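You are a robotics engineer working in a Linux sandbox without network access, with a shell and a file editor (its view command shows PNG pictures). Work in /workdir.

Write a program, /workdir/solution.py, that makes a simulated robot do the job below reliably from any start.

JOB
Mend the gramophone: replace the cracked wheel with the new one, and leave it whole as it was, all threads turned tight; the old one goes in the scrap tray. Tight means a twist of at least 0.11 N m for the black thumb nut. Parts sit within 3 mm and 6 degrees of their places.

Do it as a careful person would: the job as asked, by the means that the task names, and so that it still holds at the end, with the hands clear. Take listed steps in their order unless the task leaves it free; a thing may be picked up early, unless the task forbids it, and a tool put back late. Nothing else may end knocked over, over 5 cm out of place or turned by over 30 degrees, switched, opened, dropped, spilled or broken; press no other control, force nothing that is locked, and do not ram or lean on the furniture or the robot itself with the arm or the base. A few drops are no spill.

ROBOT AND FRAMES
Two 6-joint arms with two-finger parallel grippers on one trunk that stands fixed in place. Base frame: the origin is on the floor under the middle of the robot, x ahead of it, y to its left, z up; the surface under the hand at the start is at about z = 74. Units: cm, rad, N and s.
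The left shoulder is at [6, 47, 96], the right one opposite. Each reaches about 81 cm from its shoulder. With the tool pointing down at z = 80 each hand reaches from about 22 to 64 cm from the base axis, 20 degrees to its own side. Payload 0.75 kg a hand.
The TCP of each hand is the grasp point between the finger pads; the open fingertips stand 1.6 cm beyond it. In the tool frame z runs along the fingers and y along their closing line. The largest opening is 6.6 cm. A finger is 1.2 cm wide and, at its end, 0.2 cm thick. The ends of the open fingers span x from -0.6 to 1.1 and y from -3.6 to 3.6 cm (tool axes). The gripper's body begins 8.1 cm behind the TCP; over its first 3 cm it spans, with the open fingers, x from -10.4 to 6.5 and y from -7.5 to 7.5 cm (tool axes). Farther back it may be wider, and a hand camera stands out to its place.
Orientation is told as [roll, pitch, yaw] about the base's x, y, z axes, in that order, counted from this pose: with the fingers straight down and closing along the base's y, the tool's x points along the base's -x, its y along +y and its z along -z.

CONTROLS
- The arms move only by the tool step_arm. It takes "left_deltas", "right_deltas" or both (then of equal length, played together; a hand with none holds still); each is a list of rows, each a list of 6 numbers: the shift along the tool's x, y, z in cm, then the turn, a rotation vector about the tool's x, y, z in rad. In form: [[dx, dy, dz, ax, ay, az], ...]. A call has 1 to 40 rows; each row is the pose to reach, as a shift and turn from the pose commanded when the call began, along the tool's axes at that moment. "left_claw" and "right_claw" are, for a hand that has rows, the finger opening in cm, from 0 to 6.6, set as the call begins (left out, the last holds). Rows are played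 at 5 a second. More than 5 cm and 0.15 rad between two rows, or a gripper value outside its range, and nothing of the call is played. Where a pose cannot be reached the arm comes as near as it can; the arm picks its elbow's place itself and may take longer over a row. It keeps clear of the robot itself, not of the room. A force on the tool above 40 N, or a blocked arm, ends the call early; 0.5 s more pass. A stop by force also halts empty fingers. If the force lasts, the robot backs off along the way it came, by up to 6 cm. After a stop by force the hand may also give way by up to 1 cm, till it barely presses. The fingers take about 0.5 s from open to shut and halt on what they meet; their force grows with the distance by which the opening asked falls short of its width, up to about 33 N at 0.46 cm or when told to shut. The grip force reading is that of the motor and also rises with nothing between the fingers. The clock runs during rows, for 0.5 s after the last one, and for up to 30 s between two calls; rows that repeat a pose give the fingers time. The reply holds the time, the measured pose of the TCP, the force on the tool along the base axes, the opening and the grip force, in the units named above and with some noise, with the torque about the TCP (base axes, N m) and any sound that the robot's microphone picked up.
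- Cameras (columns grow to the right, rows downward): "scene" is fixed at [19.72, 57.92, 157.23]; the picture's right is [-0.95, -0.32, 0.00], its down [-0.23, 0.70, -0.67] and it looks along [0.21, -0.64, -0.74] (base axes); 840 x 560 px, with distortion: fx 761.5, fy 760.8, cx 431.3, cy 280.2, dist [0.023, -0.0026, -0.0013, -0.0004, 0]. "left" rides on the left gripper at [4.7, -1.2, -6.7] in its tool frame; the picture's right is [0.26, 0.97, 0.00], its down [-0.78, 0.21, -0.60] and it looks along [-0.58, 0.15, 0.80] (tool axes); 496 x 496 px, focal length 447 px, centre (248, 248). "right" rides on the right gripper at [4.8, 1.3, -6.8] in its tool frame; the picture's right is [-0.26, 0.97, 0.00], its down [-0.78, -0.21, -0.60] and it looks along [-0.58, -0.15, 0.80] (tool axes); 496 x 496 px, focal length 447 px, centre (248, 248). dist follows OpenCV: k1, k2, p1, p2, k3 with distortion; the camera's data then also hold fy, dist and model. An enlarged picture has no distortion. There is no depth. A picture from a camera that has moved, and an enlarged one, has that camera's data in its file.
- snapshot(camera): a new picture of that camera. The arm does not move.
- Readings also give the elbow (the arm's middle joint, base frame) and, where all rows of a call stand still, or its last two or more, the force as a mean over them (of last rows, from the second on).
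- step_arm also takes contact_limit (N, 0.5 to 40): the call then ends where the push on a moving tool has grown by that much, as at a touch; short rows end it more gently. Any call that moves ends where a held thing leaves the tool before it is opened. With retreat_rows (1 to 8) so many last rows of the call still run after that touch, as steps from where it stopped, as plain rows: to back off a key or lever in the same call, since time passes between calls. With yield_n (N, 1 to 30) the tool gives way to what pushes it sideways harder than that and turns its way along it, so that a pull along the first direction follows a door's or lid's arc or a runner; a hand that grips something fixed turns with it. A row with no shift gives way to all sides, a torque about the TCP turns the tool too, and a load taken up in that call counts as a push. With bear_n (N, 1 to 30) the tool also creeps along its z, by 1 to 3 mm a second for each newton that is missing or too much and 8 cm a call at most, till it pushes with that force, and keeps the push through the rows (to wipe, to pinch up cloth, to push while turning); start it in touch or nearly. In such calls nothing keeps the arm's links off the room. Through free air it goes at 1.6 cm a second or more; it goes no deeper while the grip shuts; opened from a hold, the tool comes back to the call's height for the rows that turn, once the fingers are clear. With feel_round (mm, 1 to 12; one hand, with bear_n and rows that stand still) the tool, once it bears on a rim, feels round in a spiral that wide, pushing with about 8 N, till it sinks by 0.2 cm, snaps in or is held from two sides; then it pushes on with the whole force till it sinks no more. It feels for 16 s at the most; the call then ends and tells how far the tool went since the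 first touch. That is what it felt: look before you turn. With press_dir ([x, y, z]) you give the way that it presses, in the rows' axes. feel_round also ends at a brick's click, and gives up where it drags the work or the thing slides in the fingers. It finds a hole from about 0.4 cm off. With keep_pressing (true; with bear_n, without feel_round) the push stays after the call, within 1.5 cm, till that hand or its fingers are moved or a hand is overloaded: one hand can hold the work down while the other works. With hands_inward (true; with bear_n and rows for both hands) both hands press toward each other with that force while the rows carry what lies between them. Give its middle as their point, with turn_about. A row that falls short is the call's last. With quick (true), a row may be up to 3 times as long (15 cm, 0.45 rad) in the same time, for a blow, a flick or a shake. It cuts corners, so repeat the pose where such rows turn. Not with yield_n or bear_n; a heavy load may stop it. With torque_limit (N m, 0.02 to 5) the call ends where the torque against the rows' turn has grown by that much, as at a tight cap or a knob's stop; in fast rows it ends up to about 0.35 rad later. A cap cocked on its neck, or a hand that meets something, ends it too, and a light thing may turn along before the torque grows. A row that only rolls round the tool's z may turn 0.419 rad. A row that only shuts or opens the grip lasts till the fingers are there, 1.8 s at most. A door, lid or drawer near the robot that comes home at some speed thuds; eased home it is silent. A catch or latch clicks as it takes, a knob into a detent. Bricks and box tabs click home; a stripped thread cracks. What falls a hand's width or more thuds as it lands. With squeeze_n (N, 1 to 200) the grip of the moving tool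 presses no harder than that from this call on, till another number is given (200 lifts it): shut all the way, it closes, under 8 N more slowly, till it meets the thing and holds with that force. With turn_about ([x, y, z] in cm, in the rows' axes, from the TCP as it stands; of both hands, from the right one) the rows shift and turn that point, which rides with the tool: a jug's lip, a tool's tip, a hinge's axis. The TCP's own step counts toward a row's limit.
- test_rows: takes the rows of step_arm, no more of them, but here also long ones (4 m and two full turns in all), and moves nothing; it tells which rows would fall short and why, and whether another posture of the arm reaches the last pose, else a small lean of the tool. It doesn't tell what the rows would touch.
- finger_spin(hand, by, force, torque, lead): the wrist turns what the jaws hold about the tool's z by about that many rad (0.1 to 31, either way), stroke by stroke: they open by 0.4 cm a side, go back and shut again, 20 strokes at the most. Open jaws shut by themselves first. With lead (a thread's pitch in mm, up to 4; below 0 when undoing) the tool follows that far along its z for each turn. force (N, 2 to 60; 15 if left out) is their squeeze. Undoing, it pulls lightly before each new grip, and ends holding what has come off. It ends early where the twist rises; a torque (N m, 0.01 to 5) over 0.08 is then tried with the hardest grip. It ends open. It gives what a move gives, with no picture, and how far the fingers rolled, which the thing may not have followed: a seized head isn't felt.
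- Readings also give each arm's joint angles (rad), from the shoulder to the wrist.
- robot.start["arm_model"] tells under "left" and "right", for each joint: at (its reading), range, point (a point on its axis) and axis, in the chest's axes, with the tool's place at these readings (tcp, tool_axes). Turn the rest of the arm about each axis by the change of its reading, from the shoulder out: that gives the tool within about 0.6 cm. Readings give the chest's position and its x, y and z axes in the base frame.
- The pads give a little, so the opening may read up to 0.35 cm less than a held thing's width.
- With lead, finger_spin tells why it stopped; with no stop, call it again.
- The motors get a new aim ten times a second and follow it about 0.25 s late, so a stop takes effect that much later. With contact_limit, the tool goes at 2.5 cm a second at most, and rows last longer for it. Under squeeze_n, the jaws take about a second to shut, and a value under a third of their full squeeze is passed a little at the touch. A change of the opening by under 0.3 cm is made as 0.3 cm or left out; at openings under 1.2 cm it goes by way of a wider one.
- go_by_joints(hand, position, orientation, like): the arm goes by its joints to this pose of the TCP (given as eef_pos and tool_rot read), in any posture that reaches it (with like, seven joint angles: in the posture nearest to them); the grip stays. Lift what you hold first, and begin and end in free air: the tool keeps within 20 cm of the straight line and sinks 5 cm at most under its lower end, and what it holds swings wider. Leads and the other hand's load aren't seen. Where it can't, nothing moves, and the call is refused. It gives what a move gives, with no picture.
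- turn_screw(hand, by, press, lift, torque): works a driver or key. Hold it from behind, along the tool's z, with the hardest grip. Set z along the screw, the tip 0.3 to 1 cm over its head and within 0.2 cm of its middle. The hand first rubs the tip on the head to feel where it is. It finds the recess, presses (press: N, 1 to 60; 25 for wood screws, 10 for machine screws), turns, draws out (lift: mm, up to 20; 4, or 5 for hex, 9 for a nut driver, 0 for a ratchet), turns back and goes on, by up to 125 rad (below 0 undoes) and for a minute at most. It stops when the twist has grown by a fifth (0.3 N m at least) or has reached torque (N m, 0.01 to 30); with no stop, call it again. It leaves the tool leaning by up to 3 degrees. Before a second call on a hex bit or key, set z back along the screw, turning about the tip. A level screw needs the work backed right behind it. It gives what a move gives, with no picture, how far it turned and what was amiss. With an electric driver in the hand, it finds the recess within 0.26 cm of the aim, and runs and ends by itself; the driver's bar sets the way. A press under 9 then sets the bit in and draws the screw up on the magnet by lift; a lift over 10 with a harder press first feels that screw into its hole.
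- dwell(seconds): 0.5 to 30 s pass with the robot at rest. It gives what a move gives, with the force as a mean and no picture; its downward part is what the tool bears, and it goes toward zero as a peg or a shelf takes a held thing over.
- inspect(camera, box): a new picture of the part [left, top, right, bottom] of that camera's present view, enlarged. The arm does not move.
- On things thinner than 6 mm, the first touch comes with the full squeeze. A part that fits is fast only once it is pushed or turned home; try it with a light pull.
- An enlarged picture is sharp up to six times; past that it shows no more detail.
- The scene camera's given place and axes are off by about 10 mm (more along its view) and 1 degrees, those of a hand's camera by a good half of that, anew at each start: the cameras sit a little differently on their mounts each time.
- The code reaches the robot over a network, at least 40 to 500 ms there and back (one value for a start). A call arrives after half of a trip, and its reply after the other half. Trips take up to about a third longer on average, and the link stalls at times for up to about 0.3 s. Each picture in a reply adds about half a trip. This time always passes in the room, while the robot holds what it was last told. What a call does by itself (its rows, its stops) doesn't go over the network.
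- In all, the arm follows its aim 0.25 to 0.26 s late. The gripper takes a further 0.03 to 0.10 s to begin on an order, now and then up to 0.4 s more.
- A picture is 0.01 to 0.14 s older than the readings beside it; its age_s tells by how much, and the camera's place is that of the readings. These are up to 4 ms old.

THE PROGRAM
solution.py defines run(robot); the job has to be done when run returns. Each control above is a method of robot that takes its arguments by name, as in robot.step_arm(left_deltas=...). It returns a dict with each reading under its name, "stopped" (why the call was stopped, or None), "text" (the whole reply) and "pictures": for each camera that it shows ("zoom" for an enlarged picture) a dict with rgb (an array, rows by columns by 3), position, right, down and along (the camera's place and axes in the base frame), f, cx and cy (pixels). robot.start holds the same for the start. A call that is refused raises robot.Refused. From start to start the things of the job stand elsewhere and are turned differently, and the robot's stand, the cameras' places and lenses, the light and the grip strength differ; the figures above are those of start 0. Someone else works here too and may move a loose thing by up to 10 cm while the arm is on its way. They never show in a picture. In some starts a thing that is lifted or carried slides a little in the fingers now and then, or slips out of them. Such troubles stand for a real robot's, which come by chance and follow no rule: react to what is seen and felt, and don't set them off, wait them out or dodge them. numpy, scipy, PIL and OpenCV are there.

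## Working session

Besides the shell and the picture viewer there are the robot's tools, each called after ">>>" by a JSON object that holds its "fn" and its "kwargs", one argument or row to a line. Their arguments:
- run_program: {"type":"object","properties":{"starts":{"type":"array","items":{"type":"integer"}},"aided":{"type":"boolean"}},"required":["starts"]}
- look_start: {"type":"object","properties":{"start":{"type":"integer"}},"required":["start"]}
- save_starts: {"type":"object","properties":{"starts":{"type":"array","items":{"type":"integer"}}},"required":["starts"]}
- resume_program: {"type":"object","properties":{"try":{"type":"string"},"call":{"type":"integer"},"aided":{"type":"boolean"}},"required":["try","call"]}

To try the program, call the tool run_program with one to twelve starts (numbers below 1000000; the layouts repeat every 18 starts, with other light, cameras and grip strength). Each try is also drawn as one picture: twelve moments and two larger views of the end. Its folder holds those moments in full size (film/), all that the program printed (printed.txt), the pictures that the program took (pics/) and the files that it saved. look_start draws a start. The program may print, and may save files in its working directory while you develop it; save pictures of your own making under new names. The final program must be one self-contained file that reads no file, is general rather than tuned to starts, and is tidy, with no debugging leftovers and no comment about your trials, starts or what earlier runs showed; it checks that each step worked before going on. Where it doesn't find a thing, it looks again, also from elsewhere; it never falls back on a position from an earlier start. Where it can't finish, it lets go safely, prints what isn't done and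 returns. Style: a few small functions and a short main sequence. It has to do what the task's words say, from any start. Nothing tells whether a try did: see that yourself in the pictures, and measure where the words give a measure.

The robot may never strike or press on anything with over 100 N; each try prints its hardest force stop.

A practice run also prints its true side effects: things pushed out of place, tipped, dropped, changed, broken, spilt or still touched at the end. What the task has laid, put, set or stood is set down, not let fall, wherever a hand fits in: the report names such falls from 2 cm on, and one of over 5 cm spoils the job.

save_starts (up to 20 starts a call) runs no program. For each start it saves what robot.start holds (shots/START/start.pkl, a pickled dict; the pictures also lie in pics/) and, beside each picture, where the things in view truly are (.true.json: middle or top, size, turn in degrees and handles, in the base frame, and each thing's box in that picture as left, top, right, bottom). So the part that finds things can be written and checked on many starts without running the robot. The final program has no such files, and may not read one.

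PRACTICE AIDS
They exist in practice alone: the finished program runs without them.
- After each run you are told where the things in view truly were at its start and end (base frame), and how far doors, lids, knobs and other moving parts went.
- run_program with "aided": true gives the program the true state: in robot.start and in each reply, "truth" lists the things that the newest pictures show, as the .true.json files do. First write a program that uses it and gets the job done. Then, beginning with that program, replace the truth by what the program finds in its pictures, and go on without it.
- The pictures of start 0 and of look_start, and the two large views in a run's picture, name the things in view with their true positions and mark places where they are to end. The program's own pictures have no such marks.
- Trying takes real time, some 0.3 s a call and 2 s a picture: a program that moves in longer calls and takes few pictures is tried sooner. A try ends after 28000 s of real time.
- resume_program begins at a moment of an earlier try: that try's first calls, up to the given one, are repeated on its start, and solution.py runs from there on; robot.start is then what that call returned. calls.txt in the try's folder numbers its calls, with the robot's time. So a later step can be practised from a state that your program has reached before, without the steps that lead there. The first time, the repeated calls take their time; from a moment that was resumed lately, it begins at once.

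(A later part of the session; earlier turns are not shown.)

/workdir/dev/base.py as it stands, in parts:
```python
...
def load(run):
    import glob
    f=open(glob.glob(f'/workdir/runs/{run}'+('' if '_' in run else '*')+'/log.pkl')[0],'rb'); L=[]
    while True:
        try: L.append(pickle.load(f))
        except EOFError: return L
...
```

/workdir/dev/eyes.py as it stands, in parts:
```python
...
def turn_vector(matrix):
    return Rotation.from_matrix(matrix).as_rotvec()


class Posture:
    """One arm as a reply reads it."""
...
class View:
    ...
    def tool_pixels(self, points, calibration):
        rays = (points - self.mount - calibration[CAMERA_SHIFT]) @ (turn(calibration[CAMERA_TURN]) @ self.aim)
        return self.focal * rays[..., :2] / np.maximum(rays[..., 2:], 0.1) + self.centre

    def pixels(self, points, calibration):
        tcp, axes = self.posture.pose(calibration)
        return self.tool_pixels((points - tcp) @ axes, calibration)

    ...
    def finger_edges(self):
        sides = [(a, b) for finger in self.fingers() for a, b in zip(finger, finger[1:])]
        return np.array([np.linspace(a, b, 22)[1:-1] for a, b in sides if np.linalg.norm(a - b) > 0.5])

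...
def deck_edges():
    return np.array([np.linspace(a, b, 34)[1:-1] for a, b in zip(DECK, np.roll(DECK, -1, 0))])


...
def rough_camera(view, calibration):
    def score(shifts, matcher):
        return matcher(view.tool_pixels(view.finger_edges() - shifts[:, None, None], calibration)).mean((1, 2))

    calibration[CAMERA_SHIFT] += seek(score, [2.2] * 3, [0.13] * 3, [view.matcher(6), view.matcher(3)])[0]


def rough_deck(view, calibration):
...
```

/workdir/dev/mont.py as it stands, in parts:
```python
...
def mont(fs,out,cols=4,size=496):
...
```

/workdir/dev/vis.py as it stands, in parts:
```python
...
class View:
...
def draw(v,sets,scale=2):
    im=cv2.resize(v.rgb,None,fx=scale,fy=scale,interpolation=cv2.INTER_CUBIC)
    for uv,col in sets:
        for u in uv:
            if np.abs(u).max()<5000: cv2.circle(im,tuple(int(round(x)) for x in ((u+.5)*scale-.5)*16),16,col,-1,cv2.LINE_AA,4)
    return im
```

```bash
cd /workdir; cat runs/025_start7/printed.txt | cut -c1-220
```

```text
== survey call 0 t 0.0
20 cal left [-1.4 -0.1 -0.8 -0.6 -3.9 -1.8  0.2] [ 0.72 -0.01 -0.37] [115, 120, 1, 51, 50, 75, 22, 25, 28] [0.2 0.2 0.1 0.2 0.1 0.3 0.3 0.7 0.2]
34 cal right [-5.6  0.1 -2.1  4.1 -1.6 -4.9  6.3] [-0.07 -0.23  0.78] [101, 108, 1, 30, 58, 43, 22] [0.1 0.1 4.9 0.2 0.2 0.6 0.5]
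== nut_off call 35 t 48.3
52 stroke thumb nut est [0.02 0.03 0.03] F[-5.5  5.1  0.3] Tz-0.09 w2.64  
53 fast [-0.09  0.12 13.74] 0.01 F[-0.5  0.5 -9.6] Tz-0.05 w2.64  
58 stroke thumb nut est [-0.12  0.18  0.14] F[-5.8  5.3 -3.1] Tz-0.08 w2.64  
59 fast [-0.22  0.26 13.8 ] -0.05 F[ 8.3 -4.2 -0.8] Tz0.0 w2.64  
64 stroke thumb nut est [-0.05  0.08  0.19] F[-5.3  5.5 -0.2] Tz-0.11 w2.64  
65 fast [-0.11  0.14 13.89] 0.0 F[ 4.3 -1.5 -6.3] Tz-0.03 w2.64  
69 stroke thumb nut est [-0.09  0.15  0.22] F[ 8.1 -3.9  2.7] Tz-0.07 w2.64  
70 fast [-0.17  0.23 13.96] 0.04 F[ -2.4   3.2 -14.9] Tz-0.07 w2.64  
76 stroke thumb nut est [-0.11  0.17  0.39] F[-1.8  1.4  4.5] Tz-0.06 w2.67  
77 fast [-0.18  0.23 14.1 ] 0.0 F[ 6.4 -2.7 -2.4] Tz-0.01 w2.67  
81 stroke thumb nut est [-0.11  0.16  0.52] F[-5.6  5.3  1.1] Tz-0.07 w2.67  
82 fast [-0.17  0.27 14.23] 0.01 F[-1.1  2.1 -8.3] Tz-0.09 w2.67  
87 stroke thumb nut est [0.02 0.01 0.51] F[ 1.6 -0.4  4.7] Tz-0.07 w2.7  
88 fast [ 0.02  0.15 15.05] 0.84 F[-6.8  4.2 -0.7] Tz-0.05 w2.7  
93 down thumb nut est [-0.09  0.45  0.17] true [0.  0.3 0.5] 1 F[ 1.   0.4 -0.8] Tz0.01 w2.7  
== spacer_off call 96 t 172.9
108 take spacer est [ 0.05  0.22 -0.04] true [-0.1  0.1  0. ] 0 F[ 7.4 -5.4  5. ] Tz0.01 w2.28  
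113 down spacer est [ 0.05  0.12 -0.  ] true [-0.3  0.   0.3] 0 F[ 2.7 -1.1 -0.7] Tz0.01 w2.28  
== platter_off call 116 t 202.3
128 take platter est [-0.05  0.26  0.08] true [-0.2  0.1 -0. ] 0 F[ 0.1 -1.2 -0.1] Tz0.04 w3.54  
134 down platter est [-0.05  0.03  0.13] true [-0.2 -0.1  0. ] 0 F[ 1.1  0.2 -0.1] Tz-0.04 w3.54  
== cap_off call 137 t 232.1
141 find cap [-4.15  4.02  7.43] err [-0.15  0.12  0.13] 0 0 0.83
144 find cap [-4.07  3.95  7.26] err [-0.07  0.05 -0.04] 0 0 0.82
152 take cap est [ 0.01 -0.1  -0.01] true [-0.2  0.1  0. ] 0 F[ 3.2 -2.1 -0.1] Tz0.01 w1.38  
162 hold [-8.24 -6.62  8.31] 5 F[-1.7 -3.3 25.7] Tz-0.06 w0.0  
163 pull [-3.66  3.56  9.14] F[ 1.8 -0.8 -1.8] Tz0.0 w1.38  
164 pull [-3.67  3.56  9.13] F[ 3.  -1.6 -3.7] Tz0.03 w1.38  
165 pull [-3.67  3.56  9.13] F[ 2.4 -3.2 -9.6] Tz-0.04 w1.38  
166 pull [-3.29  3.28 10.65] F[-0.1 -0.6 -2.5] Tz0.02 w1.38  ['heard: pop']
173 down cap est [-0.07  0.38  0.03] true [-0.6  0.3  0.3] 1 F[0.3 0.9 0.7] Tz-0.07 w1.38  
== old_off call 176 t 293.0
180 find cracked wheel [-4.12  3.99  6.43] err [-0.12  0.09  0.13] 0 0 0.67
183 find cracked wheel [-4.08  4.01  6.42] err [-0.08  0.11  0.12] 0 0 0.59
189 take cracked wheel est [ 0.06  0.02 -0.02] true [ 0.08 -0.11 -0.  ] 0 F[ 3.7 -1.8  1.8] Tz0.01 w4.98  
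195 down cracked wheel est [ 0.11  0.18 -0.08] true [0.1  0.17 0.  ] 1 F[ 0.4 -2.3  0.2] Tz0.03 w4.98  
== scrap call 201 t 329.9
205 tray [-10.01 -29.94  23.55] [  5.53 -28.87   2.  ] 139.62 F[6.6 5.3 1. ] Tz-0.03 w6.6  
208 find cracked wheel [-15.89 -14.18  -0.06] err [-0.79 -0.58 -0.06] 0 0 0.7
211 find cracked wheel [-16.02 -13.85  -0.11] err [-0.92 -0.25 -0.11] 0 0 0.66
220 take cracked wheel est [-0.   -0.12  0.  ] true [ 0.92 -0.25  0.11] 0 F[1.6 1.6 1.2] Tz0.03 w4.98  
225 down cracked wheel est [-2.56  0.43  3.04] true [-2.93 -1.73  3.3 ] 0 F[-4.2 -1.6 -1.5] Tz0.0 w4.95  
== bring call 228 t 362.6
232 find new wheel [ -9.36 -30.87   0.65] err [ 0.74 -0.97 -0.25] 2 0 0.87
235 find new wheel [-10.02 -29.76   0.73] err [ 0.08  0.14 -0.17] 2 0 0.89
240 take new wheel est [0.2  0.1  0.03] true [ 0.34 -0.15  0.22] 0 F[-0.9 -1.4  0. ] Tz0.04 w4.98  
245 down new wheel est [-0.32  0.07 -0.17] true [ 0.7  -0.13  0.  ] 1 F[3.8 4.6 7.3] Tz-0.02 w4.98  
== new_on call 251 t 398.7
254 find new wheel [-14.58 -14.11   0.01] err [-0.08 -0.11  0.01] 0 0 0.86
257 find new wheel [-14.52 -14.04  -0.03] err [-0.02 -0.04 -0.03] 0 0 0.86
265 take new wheel est [0.   0.02 0.  ] true [0.02 0.04 0.03] 0 F[ 1.  -1.9  0.6] Tz-0.06 w4.95  
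273 over new wheel est [-0.02  0.03  2.26] true [-0.02 -0.11  2.2 ] 1 F[-1.8  1.6 -2. ] Tz-0.04 w4.95  
275 probe new wheel est [0.06 0.02 1.16] true [ 0.08 -0.11  1.1 ] 0 0.69 F[ 1.3 -0.7 -0.5] Tz-0.05 w4.95  
277 home new wheel est [0.05 0.03 0.49] true [ 0.08 -0.11  0.4 ] 0 F[-3.3  2.4 -0.5] Tz0.02 w4.95  
== cap_on call 280 t 441.9
284 find cap [-14.19  18.36  -0.09] err [ 0.01 -0.04 -0.09] 0 0 0.75
287 find cap [-14.06  18.4   -0.29] err [ 0.14 -0.   -0.29] 0 0 0.73
291 take cap est [ 0.    0.09 -0.  ] true [-0.14  0.    0.29] 0 F[0.1 0.2 0. ] Tz0.02 w1.38  
298 over cap est [-0.04  0.05  1.1 ] true [-0.02 -0.11  1.2 ] 1 F[ 3.6 -2.5 -1. ] Tz0.03 w1.38  
300 probe cap est [-0.03  0.03  0.27] true [-0.02 -0.11  0.4 ] 0 0.58 F[-0.4  0.9 -1.7] Tz0.01 w1.38  
301 home cap est [-0.03  0.03  0.27] true [-0.02 -0.11  0.4 ] 0 F[-0.4  0.9 -1.7] Tz0.01 w1.38  
== cap_press call 304 t 477.9
310 press cap est [ 0.02 -0.06  0.08] true [ 0.08 -0.11  0.2 ] 1 F[ 2.8 -2.8  6.7] Tz0.05 w0.0  
312 press cap est [-0.06 -0.01  0.09] true [-0.02 -0.11  0.2 ] 1 F[-2.7  1.4  6.8] Tz0.05 w0.0  
314 press cap est [-0.03 -0.    0.08] true [-0.02 -0.11  0.1 ] 0 F[ 2.6 -0.4 13.2] Tz-0.04 w0.0  
316 press cap est [-0.02 -0.03  0.02] true [ 0.08 -0.11  0.  ] 1 F[-2.6  2.4 15.6] Tz0.01 w0.0  ['heard: snap']
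318 press cap est [-0.01 -0.    0.01] true [ 0.08 -0.11  0.  ] 1 F[ 0.3 -0.1 19.3] Tz0.02 w0.0  
320 press cap est [0.01 0.01 0.02] true [ 0.08 -0.11  0.  ] 1 F[ 3.  -1.1 27.6] Tz-0.03 w0.0  
322 press cap est [0.01 0.01 0.03] true [ 0.08 -0.11  0.  ] 1 F[-5.1  4.8 27.3] Tz0.03 w0.0  
324 press cap est [0.02 0.01 0.03] true [ 0.08 -0.11  0.  ] 1 F[-3.5  2.3 31.9] Tz-0.01 w0.0  
== platter_on call 327 t 497.1
331 find platter [ 1.89 22.46  0.05] err [0.09 0.06 0.05] 0 0 0.8
334 find platter [ 1.85 22.46  0.02] err [0.05 0.06 0.02] 0 0 0.7
337 take platter est [-0.02  0.04 -0.07] true [-0.05 -0.16 -0.02] 0 F[ 4.7 -0.9  3.9] Tz0.03 w3.54  
343 over platter est [-0.1   0.03  4.43] true [-0.02 -0.21  4.5 ] 0 F[11.7 -8.5 -3.5] Tz0.0 w3.54  
345 probe platter est [0.07 0.21 4.11] true [0.08 0.09 4.2 ] 1 -0.01 F[-2.9  2.  -3.5] Tz0.01 w3.54  
350 over platter est [-0.03  0.01  4.35] true [ 0.08 -0.31  4.4 ] 0 F[ 7.3 -4.  -2.1] Tz0.01 w3.54  
352 probe platter est [0.21 0.07 4.13] true [ 0.28 -0.11  4.2 ] 1 -0.04 F[ 3.  -2.3 -2.1] Tz-0.01 w3.54  
357 over platter est [-0.07 -0.08  4.45] true [-0.02 -0.31  4.5 ] 1 F[-3.4  2.8 -4.5] Tz-0.01 w3.54  
359 probe platter est [0.24 0.12 3.9 ] true [ 0.18 -0.01  4.  ] 1 0.19 F[-3.   2.5 -4.4] Tz-0.01 w3.54  
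366 over platter est [-0.07 -0.08  4.48] true [-0.02 -0.41  4.6 ] 0 F[ 6.9 -4.3 -2.2] Tz0.02 w3.54  
368 probe platter est [-0.01  0.21  3.86] true [-0.02  0.09  3.9 ] 1 0.24 F[ 6.5 -5.1 -1.6] Tz0.02 w3.54  
ame)()
         ~~~~~~~~~~~~~~~^^
  File "/workdir/dev/job.py", line 292, in platter_on
    fit_part(self.left, PLATTER, PARKING[PLATTER], PLATTER.seat + self.shift)
    ~~~~~~~~^^^^^^^^^^^^^^^^^^^^^^^^^^^^^^^^^^^^^^^^^^^^^^^^^^^^^^^^^^^^^^^^^
  File "/workdir/dev/job.py", line 98, in fit_part
    home = put_on(hand, part, hold, seat)
  File "/workdir/dev/job.py", line 93, in put_on
    raise Trouble(f"the {part.name} does not go onto its pin")
arms.Trouble: the platter does not go onto its pin
```

```bash
cd /workdir; cat runs/025_start12/printed.txt | cut -c1-220; ls runs/025_start12 runs/025_start7; cat dev/c1.py dev/c2.py dev/mont.py
```

```text
== survey call 0 t 0.0
20 cal left [ 1.1  0.1  0.4 -1.4  3.2  1.8  2. ] [-0.2  -0.26 -0.08] [106, 118, 1, 60, 40, 77, 17, 21, 27] [0.2 0.2 0.2 0.3 0.7 0.2 0.3 0.8 0.2]
34 cal right [-0.2  0.   0.1 -0.4 -1.4  0.  -4.3] [-0.08  0.21  0.5 ] [107, 112, 1, 64, 53, 48, 40] [0.2 0.2 0.5 0.1 0.1 0.1 0.2]
== nut_off call 35 t 46.8
43 stroke thumb nut est [-0.03 -0.11  0.11] F[ 1.9 -1.3  0.9] Tz-0.11 w2.69  
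44 fast [-0.19  0.14 13.84] 0.04 F[ -1.4   0.  -13.5] Tz0.02 w2.69  
48 stroke thumb nut est [-0.11 -0.01 -0.03] F[-0.9  2.7 -1. ] Tz-0.06 w2.63  
49 fast [-0.17  0.08 13.69] 0.02 F[ -2.    0.1 -13.7] Tz0.03 w2.63  
53 stroke thumb nut est [-0.16  0.05  0.1 ] F[-0.5  1.2  0.4] Tz-0.08 w2.6  
54 fast [-0.26  0.2  13.81] 0.01 F[  2.1  -2.6 -12.5] Tz0.0 w2.6  
58 stroke thumb nut est [-0.1  -0.14  0.23] F[ 3.9 -2.2 -0.2] Tz-0.04 w2.63  
59 fast [-0.4   0.15 13.93] 0.0 F[ -0.4  -0.8 -11.4] Tz0.02 w2.63  
63 stroke thumb nut est [-0.21 -0.16  0.43] F[-1.   0.   0.3] Tz-0.09 w2.58  
64 fast [-0.42  0.12 14.16] 0.03 F[-0.3  0.9 -8.5] Tz0.03 w2.58  
69 stroke thumb nut est [ 0.23 -0.47  0.46] F[ 3.3 -1.8 -4. ] Tz-0.1 w2.32  
70 fast [-0.19 -0.   14.18] 0.02 F[ 2.3 -2.9 -7.6] Tz-0.07 w2.32  
75 stroke thumb nut est [ 0.26 -0.4   0.53] F[ 4.7 -2.1 -0.1] Tz-0.13 w2.21  
76 fast [-0.1  0.1 14.2] -0.02 F[-0.6  1.  -7.2] Tz0.0 w2.21  
                       ~~~~~~~^^^^^^^^^^^^^^^^^^^^^
  File "/workdir/dev/job.py", line 134, in unscrew
    hand.roll(-5.7, claw=0)
    ~~~~~~~~~^^^^^^^^^^^^^^
  File "/workdir/dev/arms.py", line 98, in roll
    self.play(np.outer(angles, [0, 0, 0, 0, 0, 1]), claw, **options)
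    ~~~~~~~~~^^^^^^^^^^^^^^^^^^^^^^^^^^^^^^^^^^^^^^^^^^^^^^^^^^^^^^^
  File "/workdir/dev/arms.py", line 58, in play
    raise Slipped("the part slipped out of the fingers")
arms.Slipped: the part slipped out of the fingers

runs/025_start12:
calls.txt
film
film.png
log.pkl
pics
printed.txt
solution.py
state_nut_off.pkl
state_survey.pkl

runs/025_start7:
calls.txt
film
film.png
finds.pkl
log.pkl
pics
printed.txt
solution.py
state_bring.pkl
state_cap_off.pkl
state_cap_on.pkl
state_cap_press.pkl
state_new_on.pkl
state_nut_off.pkl
state_old_off.pkl
state_platter_off.pkl
state_platter_on.pkl
state_scrap.pkl
state_spacer_off.pkl
state_survey.pkl
from eyes import *
import eyes,pickle,time
from mont import mont
from vis import draw
np.set_printoptions(precision=2,suppress=True,linewidth=170)
D=pickle.load(open('/workdir/dev/D.pkl','rb'))
def mk(s,j):
    h,r,p,t=D[s][j]; v=View(p,Posture(r,h)); v.rgb=p['rgb']; return v
def show(v,c): return draw(v,[(v.tool_pixels(v.finger_edges(),c).reshape(-1,2),(255,0,255)),(v.pixels(deck_edges(),c).reshape(-1,2),(0,255,0))])
if __name__=='__main__':
  ims=[];OUT={}
  for s in D:
    S=np.array([t for t in D[s][1][3] if 'platter' in t['name']][0]['centre']); S[2]=74
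    c0=np.zeros(16); c0[:3]=47,15,74; rough_deck(mk(s,1),c0); print(s,'rough',c0[:3]-S,c0[3])
    for h,fj,js in (('left',(12,13),(1,2,3,4,5,6,7,8,9)),('right',(24,25),(15,16,20,22))):
        t0=time.time(); c=c0.copy(); ev=[(finger_misfit,mk(s,j)) for j in fj]; ev.insert(0,(height_misfit,ev[0][1])); rough_camera(ev[0][1],c); c=fit(ev,c,c0,CALIBRATION_SPREAD)
        for j in js:
            v=mk(s,j); ev.append((deck_misfit,v))
            if j==js[0]: rough_deck(v,c)
            c=fit(ev,c,c0,CALIBRATION_SPREAD)
        r=[np.array(m(v,c,3)(c)) for m,v in ev]; v=ev[-3 if h=='left' else -1][1]
        print('  ',h,v.posture.pose(c)[0]+S-v.posture.tcp,np.degrees(c[3:10]).round(1),c[10:13],np.degrees(c[13:]).round(1),[len(x) for x in r],np.array([np.median(abs(x)) for x in r]).round(1),round(time.time()-t0))
        ims.append(show(ev[2][1],c)); OUT[s,h]=c,c0,fj,js
  pickle.dump(OUT,open('C3.pkl','wb')); mont(ims,'../pics/m.png',6,330)
from c1 import *
C=pickle.load(open('C3.pkl','rb')); ims=[]
def ring(dr,e): return np.array([r*CIRCLE+np.where(CIRCLE@e>r,a,b)[:,None]*UP for r,a,b in dr])
def showp(v,c,part,foot,ax):
    R=turn(np.cross(UP,ax)); return draw(v,[(v.pixels(ring(part.drums,v.eye(c)-foot)@R.T+foot,c).reshape(-1,2),(0,255,0))])
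if __name__=='__main__':
  for s in D:
    T={t['name']:t for j in (0,1,17) for t in D[s][j][3]}; S=np.array(T['gramophone platter']['centre']); S[2]=74
    c=C[s,'left'][0]; o=[]
    for j in (3,5,6,7,8):
        v=mk(s,j); t0=time.time(); f,a,q=spot(v,c,PLATTER,PLATTER.seat,.5); o+=[f-PLATTER.seat,round(q,2)]
    print(s,*o,round(time.time()-t0,1)); ims.append(showp(v,c,PLATTER,f,a))
    c=C[s,'right'][0]; W=T['new wheel']['centre']-S; o=[]
    for j in (0,17,22):
        v=mk(s,j); t0=time.time(); f,a,q=spot(v,c,NEW,np.array([-9,-28,.8]),14,.3,.35); o+=[f+a/2-W,round(np.degrees(np.arccos(a[2]))),round(q,2)]
        if j: ims.append(showp(v,c,NEW,f,a))
    print('   ',T['new wheel']['tilt'],*o,round(time.time()-t0,1))
  mont(ims[:12],'../pics/m.png',4,496)
import sys,glob
from PIL import Image, ImageDraw
def mont(fs,out,cols=4,size=496):
    rows=(len(fs)+cols-1)//cols
    im=Image.new('RGB',(size*cols,size*rows))
    for j,f in enumerate(fs):
        a=Image.open(f).convert('RGB') if isinstance(f,str) else Image.fromarray(f)
        s=size/max(a.size); a=a.resize((int(a.size[0]*s),int(a.size[1]*s)),Image.LANCZOS)
        if isinstance(f,str): ImageDraw.Draw(a).text((3,3),f.split('/')[-1],fill=(255,0,255))
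        im.paste(a,((j%cols)*size,(j//cols)*size))
    im.save(out)
if __name__=='__main__':
    mont(sys.argv[4:],sys.argv[1],int(sys.argv[2]),int(sys.argv[3]))
```

View /workdir/start0/pics/000_scene.png

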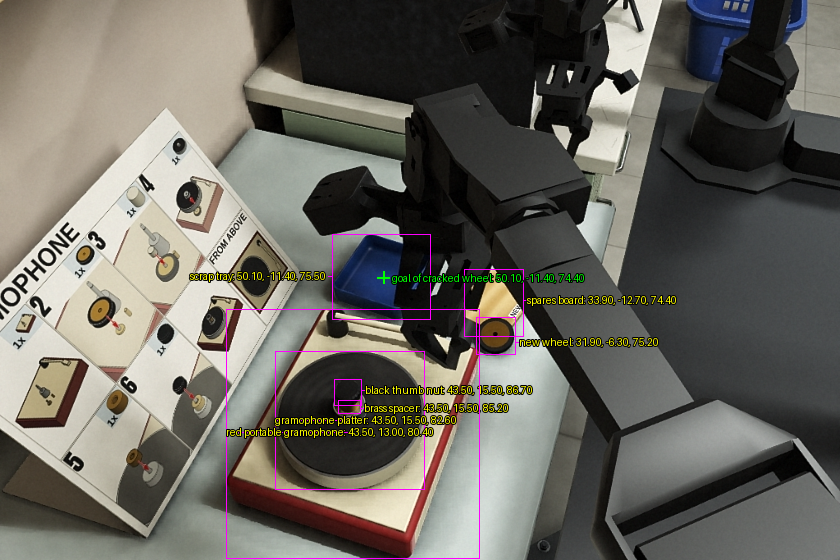

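```bash
cd /workdir/dev; cat vis.py | head -30; cat > d1.py <<'E'
from job import *
import base,pickle,sys
from mont import mont
from vis import draw
np.set_printoptions(precision=2,suppress=True,linewidth=170)
def views(run):
    L=base.load(run); last=None; V=[]
    for i,(n,k,o) in enumerate(L):
        if n=='snapshot':
            h=k['camera']; v=View(o['pictures'][h],Posture(last,h)); v.rgb=o['pictures'][h]['rgb']; v.side=h; v.n=i; v.truth=o.get('truth'); V.append(v)
        elif 'left_eef_pos' in o: last=o
    return V
def show(v,c): return draw(v,[(v.tool_pixels(v.finger_edges(),c).reshape(-1,2),(255,0,255)),(v.pixels(deck_edges(),c).reshape(-1,2),(0,255,0))])
if __name__=='__main__':
    V=[v for v in views('025_start7') if v.n<36]
    cl,cr,S=pickle.load(open('../runs/025_start7/state_nut_off.pkl','rb'))['cal']
    print(cl,cr,S,[(v.n,v.side) for v in V])
    mont([show(v,cr) for v in V if v.side=='right'],'../pics/m.png',3,496)
E
python d1.py
```

```text
from base import *
import cv2
from scipy.ndimage import map_coordinates, gaussian_filter, gaussian_filter1d
from scipy.optimize import least_squares
def unit(v): return v/np.linalg.norm(v,axis=-1,keepdims=True)
def rv(w): return Rot.from_rotvec(w).as_matrix()
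class View:
    def __init__(s,d):
        s.rgb=d['rgb']; s.f,s.cx,s.cy=d['f'],d['cx']-.5,d['cy']-.5
        if 'dist' in d:
            K=np.array([[d['f'],0,s.cx],[0,d['fy'],s.cy],[0,0,1]]); K2=K.copy(); K2[1,1]=d['f']
            s.rgb=cv2.undistort(s.rgb,K,np.array(d['dist'],float),None,K2)
        s.p=np.array(d['position'],float); s.R=Rot.from_matrix(np.array([d['right'],d['down'],d['along']]).T).as_matrix()
        s.im=gaussian_filter(s.rgb.astype(np.float32),(.7,.7,0))
        r,g,b=np.moveaxis(s.im,2,0)
        s.ch={'g':g,'lum':(r+g+b)/3,'red':r-g,'log':60*np.log(8+(r+g+b)/3),'yel':r-b}
    def proj(s,P,pose=None):
        p,R=pose or (s.p,s.R); c=(P-p)@R
        return c[...,:2]/np.maximum(c[...,2:],1e-3)*s.f+[s.cx,s.cy]
    def ray(s,uv):
        uv=np.asarray(uv,float); return np.concatenate([(uv-[s.cx,s.cy])/s.f,np.ones(uv.shape[:-1]+(1,))],-1)@s.R.T
    def at(s,uv,z):
        d=s.ray(uv); return s.p+d*((z-s.p[2])/d[...,2:])
    def samp(s,ch,uv): return map_coordinates(s.ch[ch],[uv[...,1],uv[...,0]],order=1,mode='nearest')
    def search(s,P,T,O,ch,sign,rng):
        uv=s.proj(P); t=unit(s.proj(P+.01*T)-uv); n=np.c_[t[:,1],-t[:,0]]
        n*=np.sign(np.sum(n*(s.proj(P+.01*O)-uv),1))[:,None]
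        d=np.arange(-rng,rng+.1,.5)
        Q=uv[:,None]+d[None,:,None]*n[:,None]
        prof=sum(s.samp(ch,Q+k*t[:,None]) for k in (-2,0,2))/3
[53.85 13.96 74.85 -0.02 -0.   -0.01 -0.01 -0.07 -0.03  0.    0.72 -0.01 -0.37  0.    0.    0.  ] [56.69 13.27 74.07 -0.1   0.   -0.04  0.07 -0.03 -0.08  0.11 -0.07 -0.23  0.78 -0.01  0.    0.  ] [53.5 15.5 74. ] [(3, 'left'), (6, 'left'), (8, 'left'), (10, 'left'), (12, 'left'), (14, 'left'), (16, 'left'), (18, 'left'), (20, 'left'), (24, 'right'), (26, 'right'), (28, 'right'), (30, 'right'), (32, 'right'), (34, 'right')]
```

View /workdir/pics/m.png

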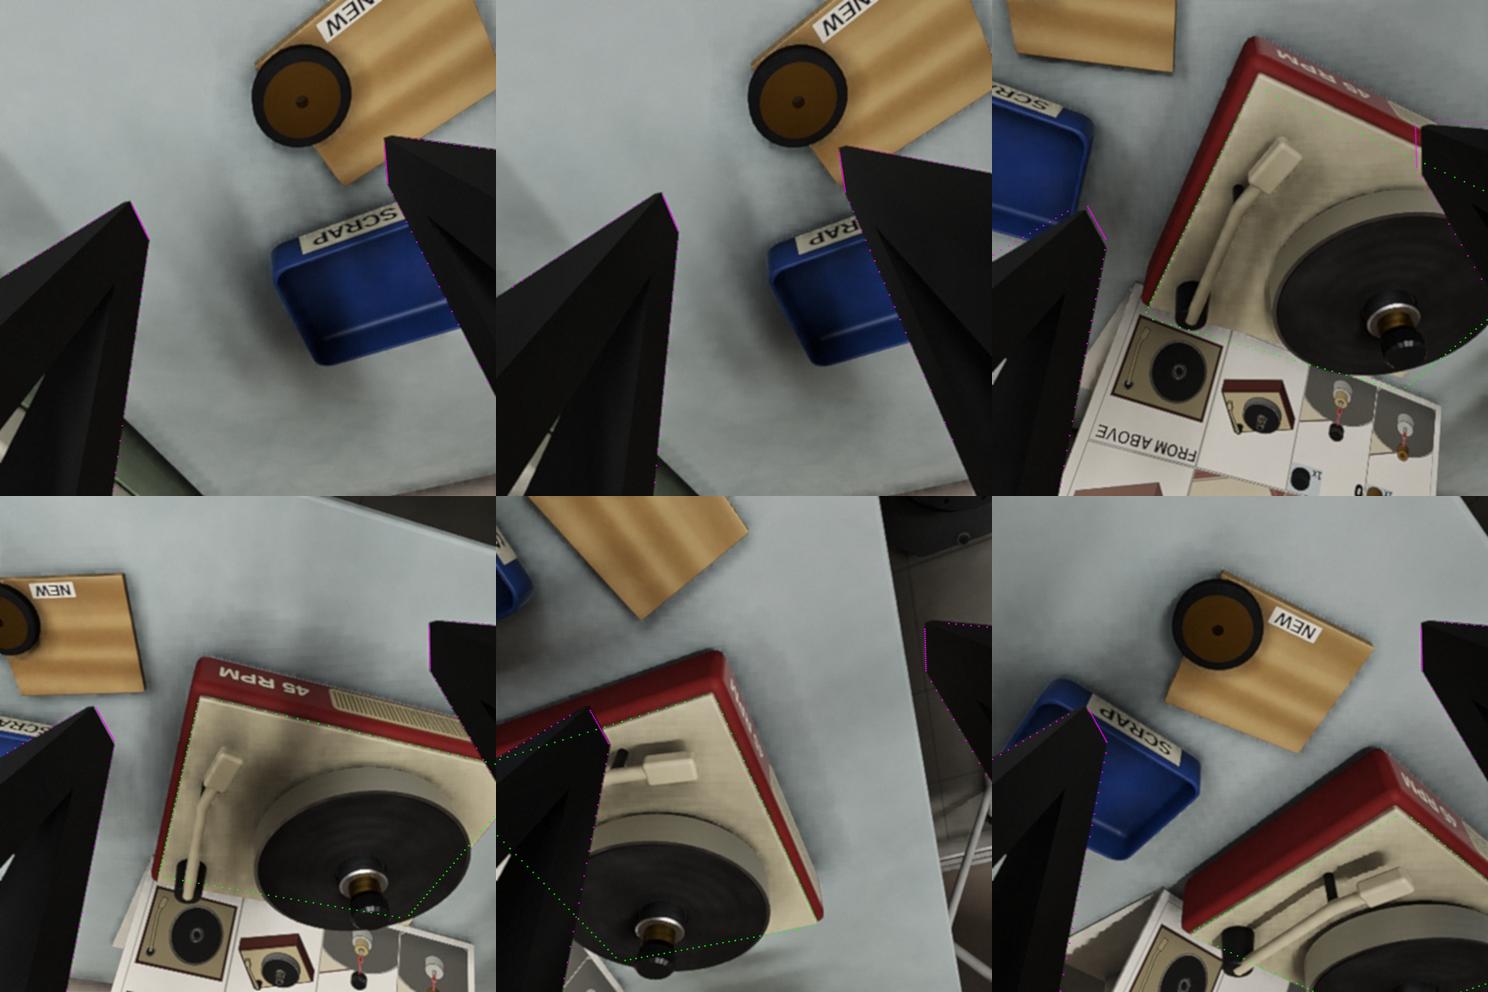

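```bash
cd /workdir/dev; cat > d2.py <<'E'
from d1 import *
L=base.load('025_start7'); print(L[28][0],L[28][2].keys(),L[28][2]['text'][:400],{k:v for k,v in L[28][2]['pictures']['right'].items() if k!='rgb'}); print(L[27][2]['text'])
V=[v for v in views('025_start7') if v.n<36]
for v in V: print(v.n,v.mount,np.degrees(turn_vector(v.aim@V[-1].aim.T)))
rough=np.r_[47,15,74,np.zeros(13)]; rough_deck(V[0],rough); print(rough)
R=[v for v in V if v.side=='right']; c=rough.copy(); ims=[]
ev=[(finger_misfit,R[0]),(finger_misfit,R[1]),(height_misfit,R[0])]
rough_camera(R[0],c); c=fit(ev,c,rough,CALIBRATION_SPREAD); print(c)
for v in R[2:]:
    if len(ev)==3: rough_deck(v,c); print('rough',c); ims.append(show(v,c))
    ev.append((deck_misfit,v)); c=fit(ev,c,rough,CALIBRATION_SPREAD); print(c[:3],np.degrees(c[3:10]),c[10:13]); ims.append(show(v,c))
mont(ims,'../pics/m.png',3,496)
E
python d2.py
```

```text
snapshot dict_keys(['stopped', 'text', 'taken', 'truth', 'pictures']) taken {'position': array([ 36.49,  -5.17, 105.35]), 'right': array([-0.43,  0.9 , -0.01]), 'down': array([0.72, 0.35, 0.59]), 'along': array([ 0.54,  0.25, -0.8 ]), 'f': 447.1, 'cx': 248.0, 'cy': 248.0, 'age_s': 0.104}
t: 38.0
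left_eef_pos: [41.94, 37.74, 92.19]
left_tool_rot: [0.077, 0.01, -0.028]
left_force: [1.9, -0.9, 0.3]
left_ft_torque: [0.01, 0.08, 0.07]
left_width: 6.6
left_grasp_force: 0.1
left_joint angles: [0.291, 0.154, 0.0, 1.85, -0.079, 1.169, 0.295]
left_elbow: [15.98, 44.01, 124.69]
right_eef_pos: [40.79, -3.06, 98.21]
right_tool_rot: [-0.007, 0.012, 0.707]
right_force: [-2.5, -1.9, -0.8]
right_ft_torque: [-0.09, 0.01, -0.07]
right_width: 6.6
right_grasp_force: 0.0
right_joint angles: [0.902, 0.951, 0.0, 0.293, -0.005, 1.913, 0.192]
right_elbow: [23.3, -25.12, 108.59]
right hand out of reach, approached as far as the arm can: row 8 (row 8: the arm is stretched; short by 1.8 cm and 0.087 rad)
right joints allow a turn about the tool's z of: [2.793, -3.142]
chest position: [0.01, -0.01, 95.99]
chest axes: [[1.0, 0.0, 0.0], [0.0, 1.0, 0.0], [0.0, 0.0, 1.0]]
3 [ 4.72 -1.19 -6.79] [ -0.02   0.04 -29.77]
6 [ 4.73 -1.19 -6.76] [ -0.02   0.1  -29.68]
8 [ 4.74 -1.2  -6.75] [ -0.01   0.04 -29.68]
10 [ 4.74 -1.21 -6.71] [ -0.06   0.09 -29.66]
12 [ 4.75 -1.19 -6.78] [ -0.03   0.07 -29.68]
14 [ 4.75 -1.18 -6.75] [ -0.06   0.07 -29.72]
16 [ 4.77 -1.23 -6.76] [  0.06   0.11 -29.68]
18 [ 4.72 -1.19 -6.75] [ -0.02   0.01 -29.72]
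20 [ 4.75 -1.22 -6.73] [ -0.06   0.03 -29.7 ]
24 [ 4.73  1.13 -6.92] [ 0.01  0.07 -0.02]
26 [ 4.73  1.12 -6.93] [-0.1   0.07 -0.02]
28 [ 4.73  1.14 -7.09] [-0.11 -0.3  -0.07]
30 [ 4.71  1.1  -6.94] [-0.04  0.05 -0.11]
32 [ 4.72  1.14 -6.87] [ 0.    0.04 -0.03]
34 [ 4.74  1.12 -6.93] [-0.  0.  0.]
[56.51 17.99 74.   -0.09  0.    0.    0.    0.    0.    0.    0.    0.    0.    0.    0.    0.  ]
[56.51 17.99 74.   -0.09 -0.    0.   -0.   -0.    0.    0.   -0.08 -0.21  0.77 -0.    0.    0.  ]
rough [50.25 11.96 74.    0.11 -0.    0.   -0.   -0.    0.    0.   -0.08 -0.21  0.77 -0.    0.    0.  ]
[53.57 15.64 74.21] [ 0.67 -0.01 -0.14 -0.18  0.07 -2.9   0.18] [-0.08 -0.21  0.77]
[55.24 13.73 74.72] [-6.64 -0.    0.53 -0.    0.18 -3.15  7.54] [-0.08 -0.21  0.77]
[55.04 13.17 73.77] [-4.69  0.01 -1.8   4.02 -0.31 -3.23  5.7 ] [-0.06 -0.24  0.78]
[56.69 13.27 74.07] [-5.56  0.05 -2.05  4.13 -1.62 -4.85  6.29] [-0.07 -0.23  0.78]
```

View /workdir/pics/m.png

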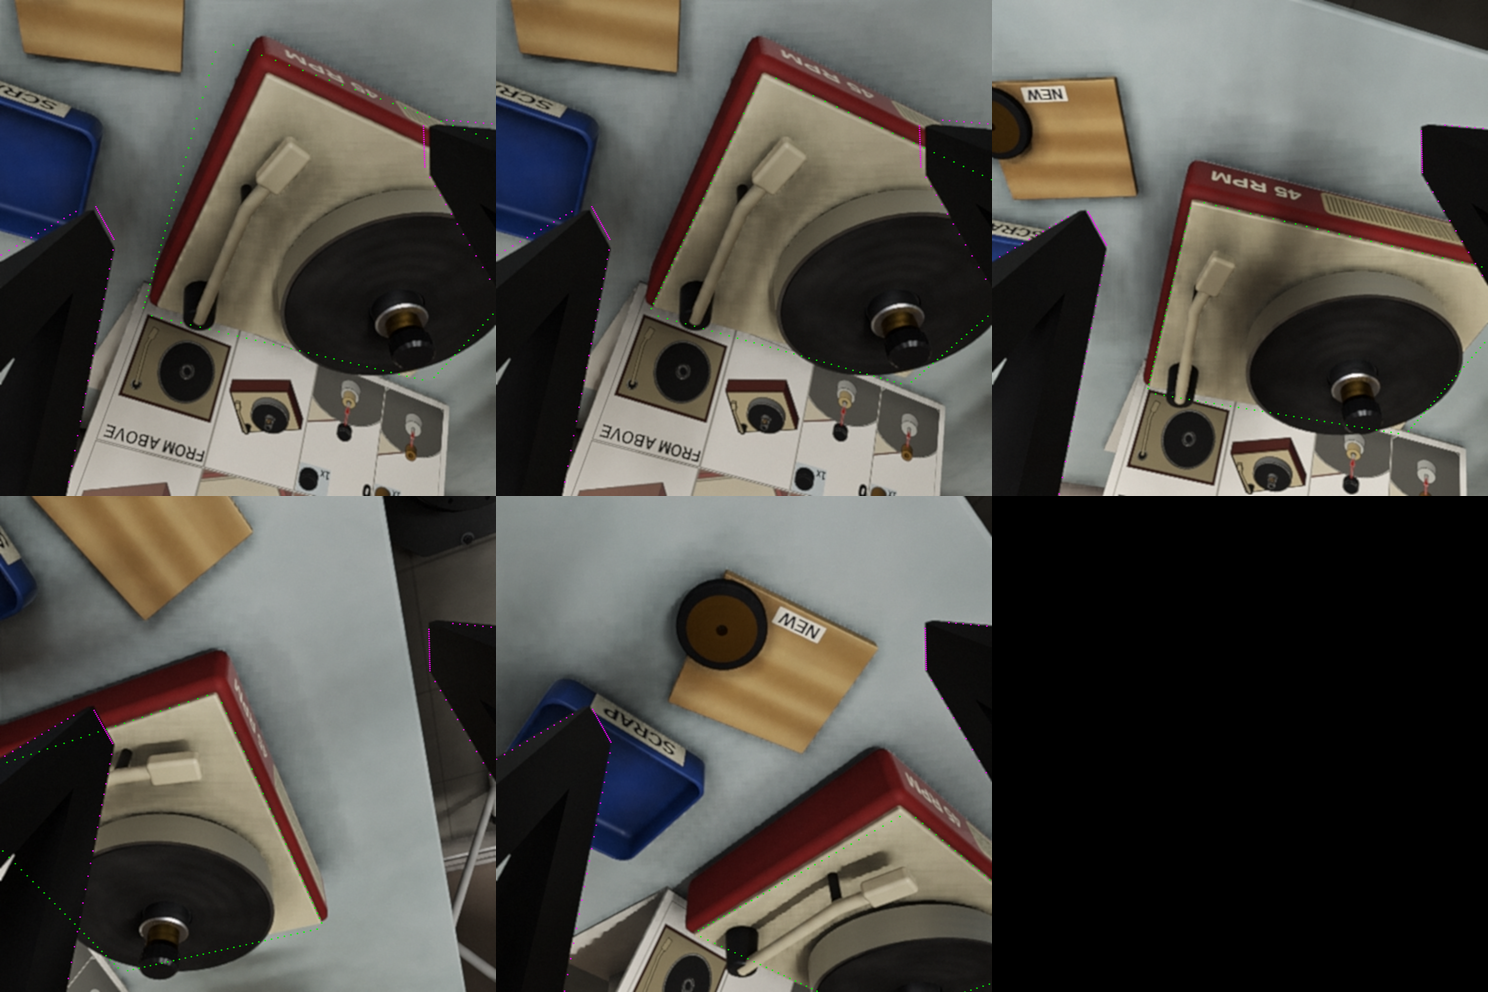

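```bash
cd /workdir/dev; cat > d2.py <<'E'
from d1 import *
import itertools
V=[v for v in views('025_start7') if v.n<36]
L=base.load('025_start7')
rough=np.r_[53.5,15.5,74,np.zeros(13)]
R=[v for v in V if v.side=='right']; c=rough.copy(); ims=[]
ev=[(finger_misfit,R[0]),(finger_misfit,R[1]),(height_misfit,R[0])]
rough_camera(R[0],c); c=fit(ev,c,rough,CALIBRATION_SPREAD); c[8]=-.05
for v in R[2:]: print(L[v.n-1][2]['right_joint angles'],[ (t['name'],t['centre'],t.get('turn')) for t in v.truth if 'portable' in t['name']])
for js in [(2,),(3,),(4,),(5,),(3,4,5),(2,4,5),(2,3,4,5)]:
    e=ev+[(deck_misfit,R[j]) for j in js]; k=fit(e,c,rough,CALIBRATION_SPREAD,(30,20,10,5,3)); r=[m(v,k,3)(k) for m,v in e]
    print(js,k[:3],np.degrees(k[3:10]),[len(x) for x in r],np.array([np.median(abs(x)) for x in r]))
    if js==(3,4,5): mont([show(v,k) for v in R[2:]],'../pics/m.png',4,496)
E
python d2.py
```

```text
[0.902, 0.951, 0.0, 0.293, -0.005, 1.913, 0.192] [('red portable gramophone', [53.5, 13.0, 80.4], None)]
[1.058, 0.934, 0.0, 0.271, 0.005, 1.995, 0.52] [('red portable gramophone', [53.5, 13.0, 80.4], None)]
[0.88, 0.613, 0.0, 0.941, 0.002, 1.644, -0.621] [('red portable gramophone', [53.5, 13.0, 80.4], None)]
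[0.733, 0.339, 0.0, 1.545, 0.005, 1.265, -0.293] [('red portable gramophone', [53.5, 13.0, 80.4], None)]
(2,) [49.45 12.75 73.62] [ 0.68 -0.    0.39  0.18  2.08  3.52 -0.03] [101, 108, 1, 43] [0.13 0.13 0.33 0.22]
(3,) [59.36 14.95 74.38] [-1.24  0.01 -0.32 -0.26 -5.73 -4.41  0.22] [101, 108, 1, 61] [0.12 0.13 0.18 0.11]
(4,) [53.76 15.54 74.11] [ 0.95 -0.   -0.07 -0.09 -0.56 -1.44  0.05] [101, 108, 1, 43] [0.12 0.13 0.01 0.11]
(5,) [53.65 15.69 74.12] [ 0.97 -0.   -0.08 -0.1  -0.55 -1.62  0.02] [101, 108, 1, 26] [0.12 0.13 0.01 0.11]
(3, 4, 5) [54.14 15.81 73.86] [ 0.28 -0.    0.24  0.13 -0.26 -2.51  0.66] [101, 108, 1, 57, 43, 25] [0.13 0.12 1.01 0.11 0.09 0.09]
(2, 4, 5) [53.53 16.45 72.35] [-0.01  0.04 -1.1   5.25  0.92 -7.1   0.75] [101, 108, 1, 43, 43, 25] [0.14 0.19 0.73 0.72 0.45 0.2 ]
(2, 3, 4, 5) [56.68 13.28 74.07] [-5.55  0.06 -2.06  4.13 -1.62 -4.85  6.28] [101, 108, 1, 30, 58, 43, 22] [0.07 0.14 4.94 0.16 0.17 0.58 0.49]
```

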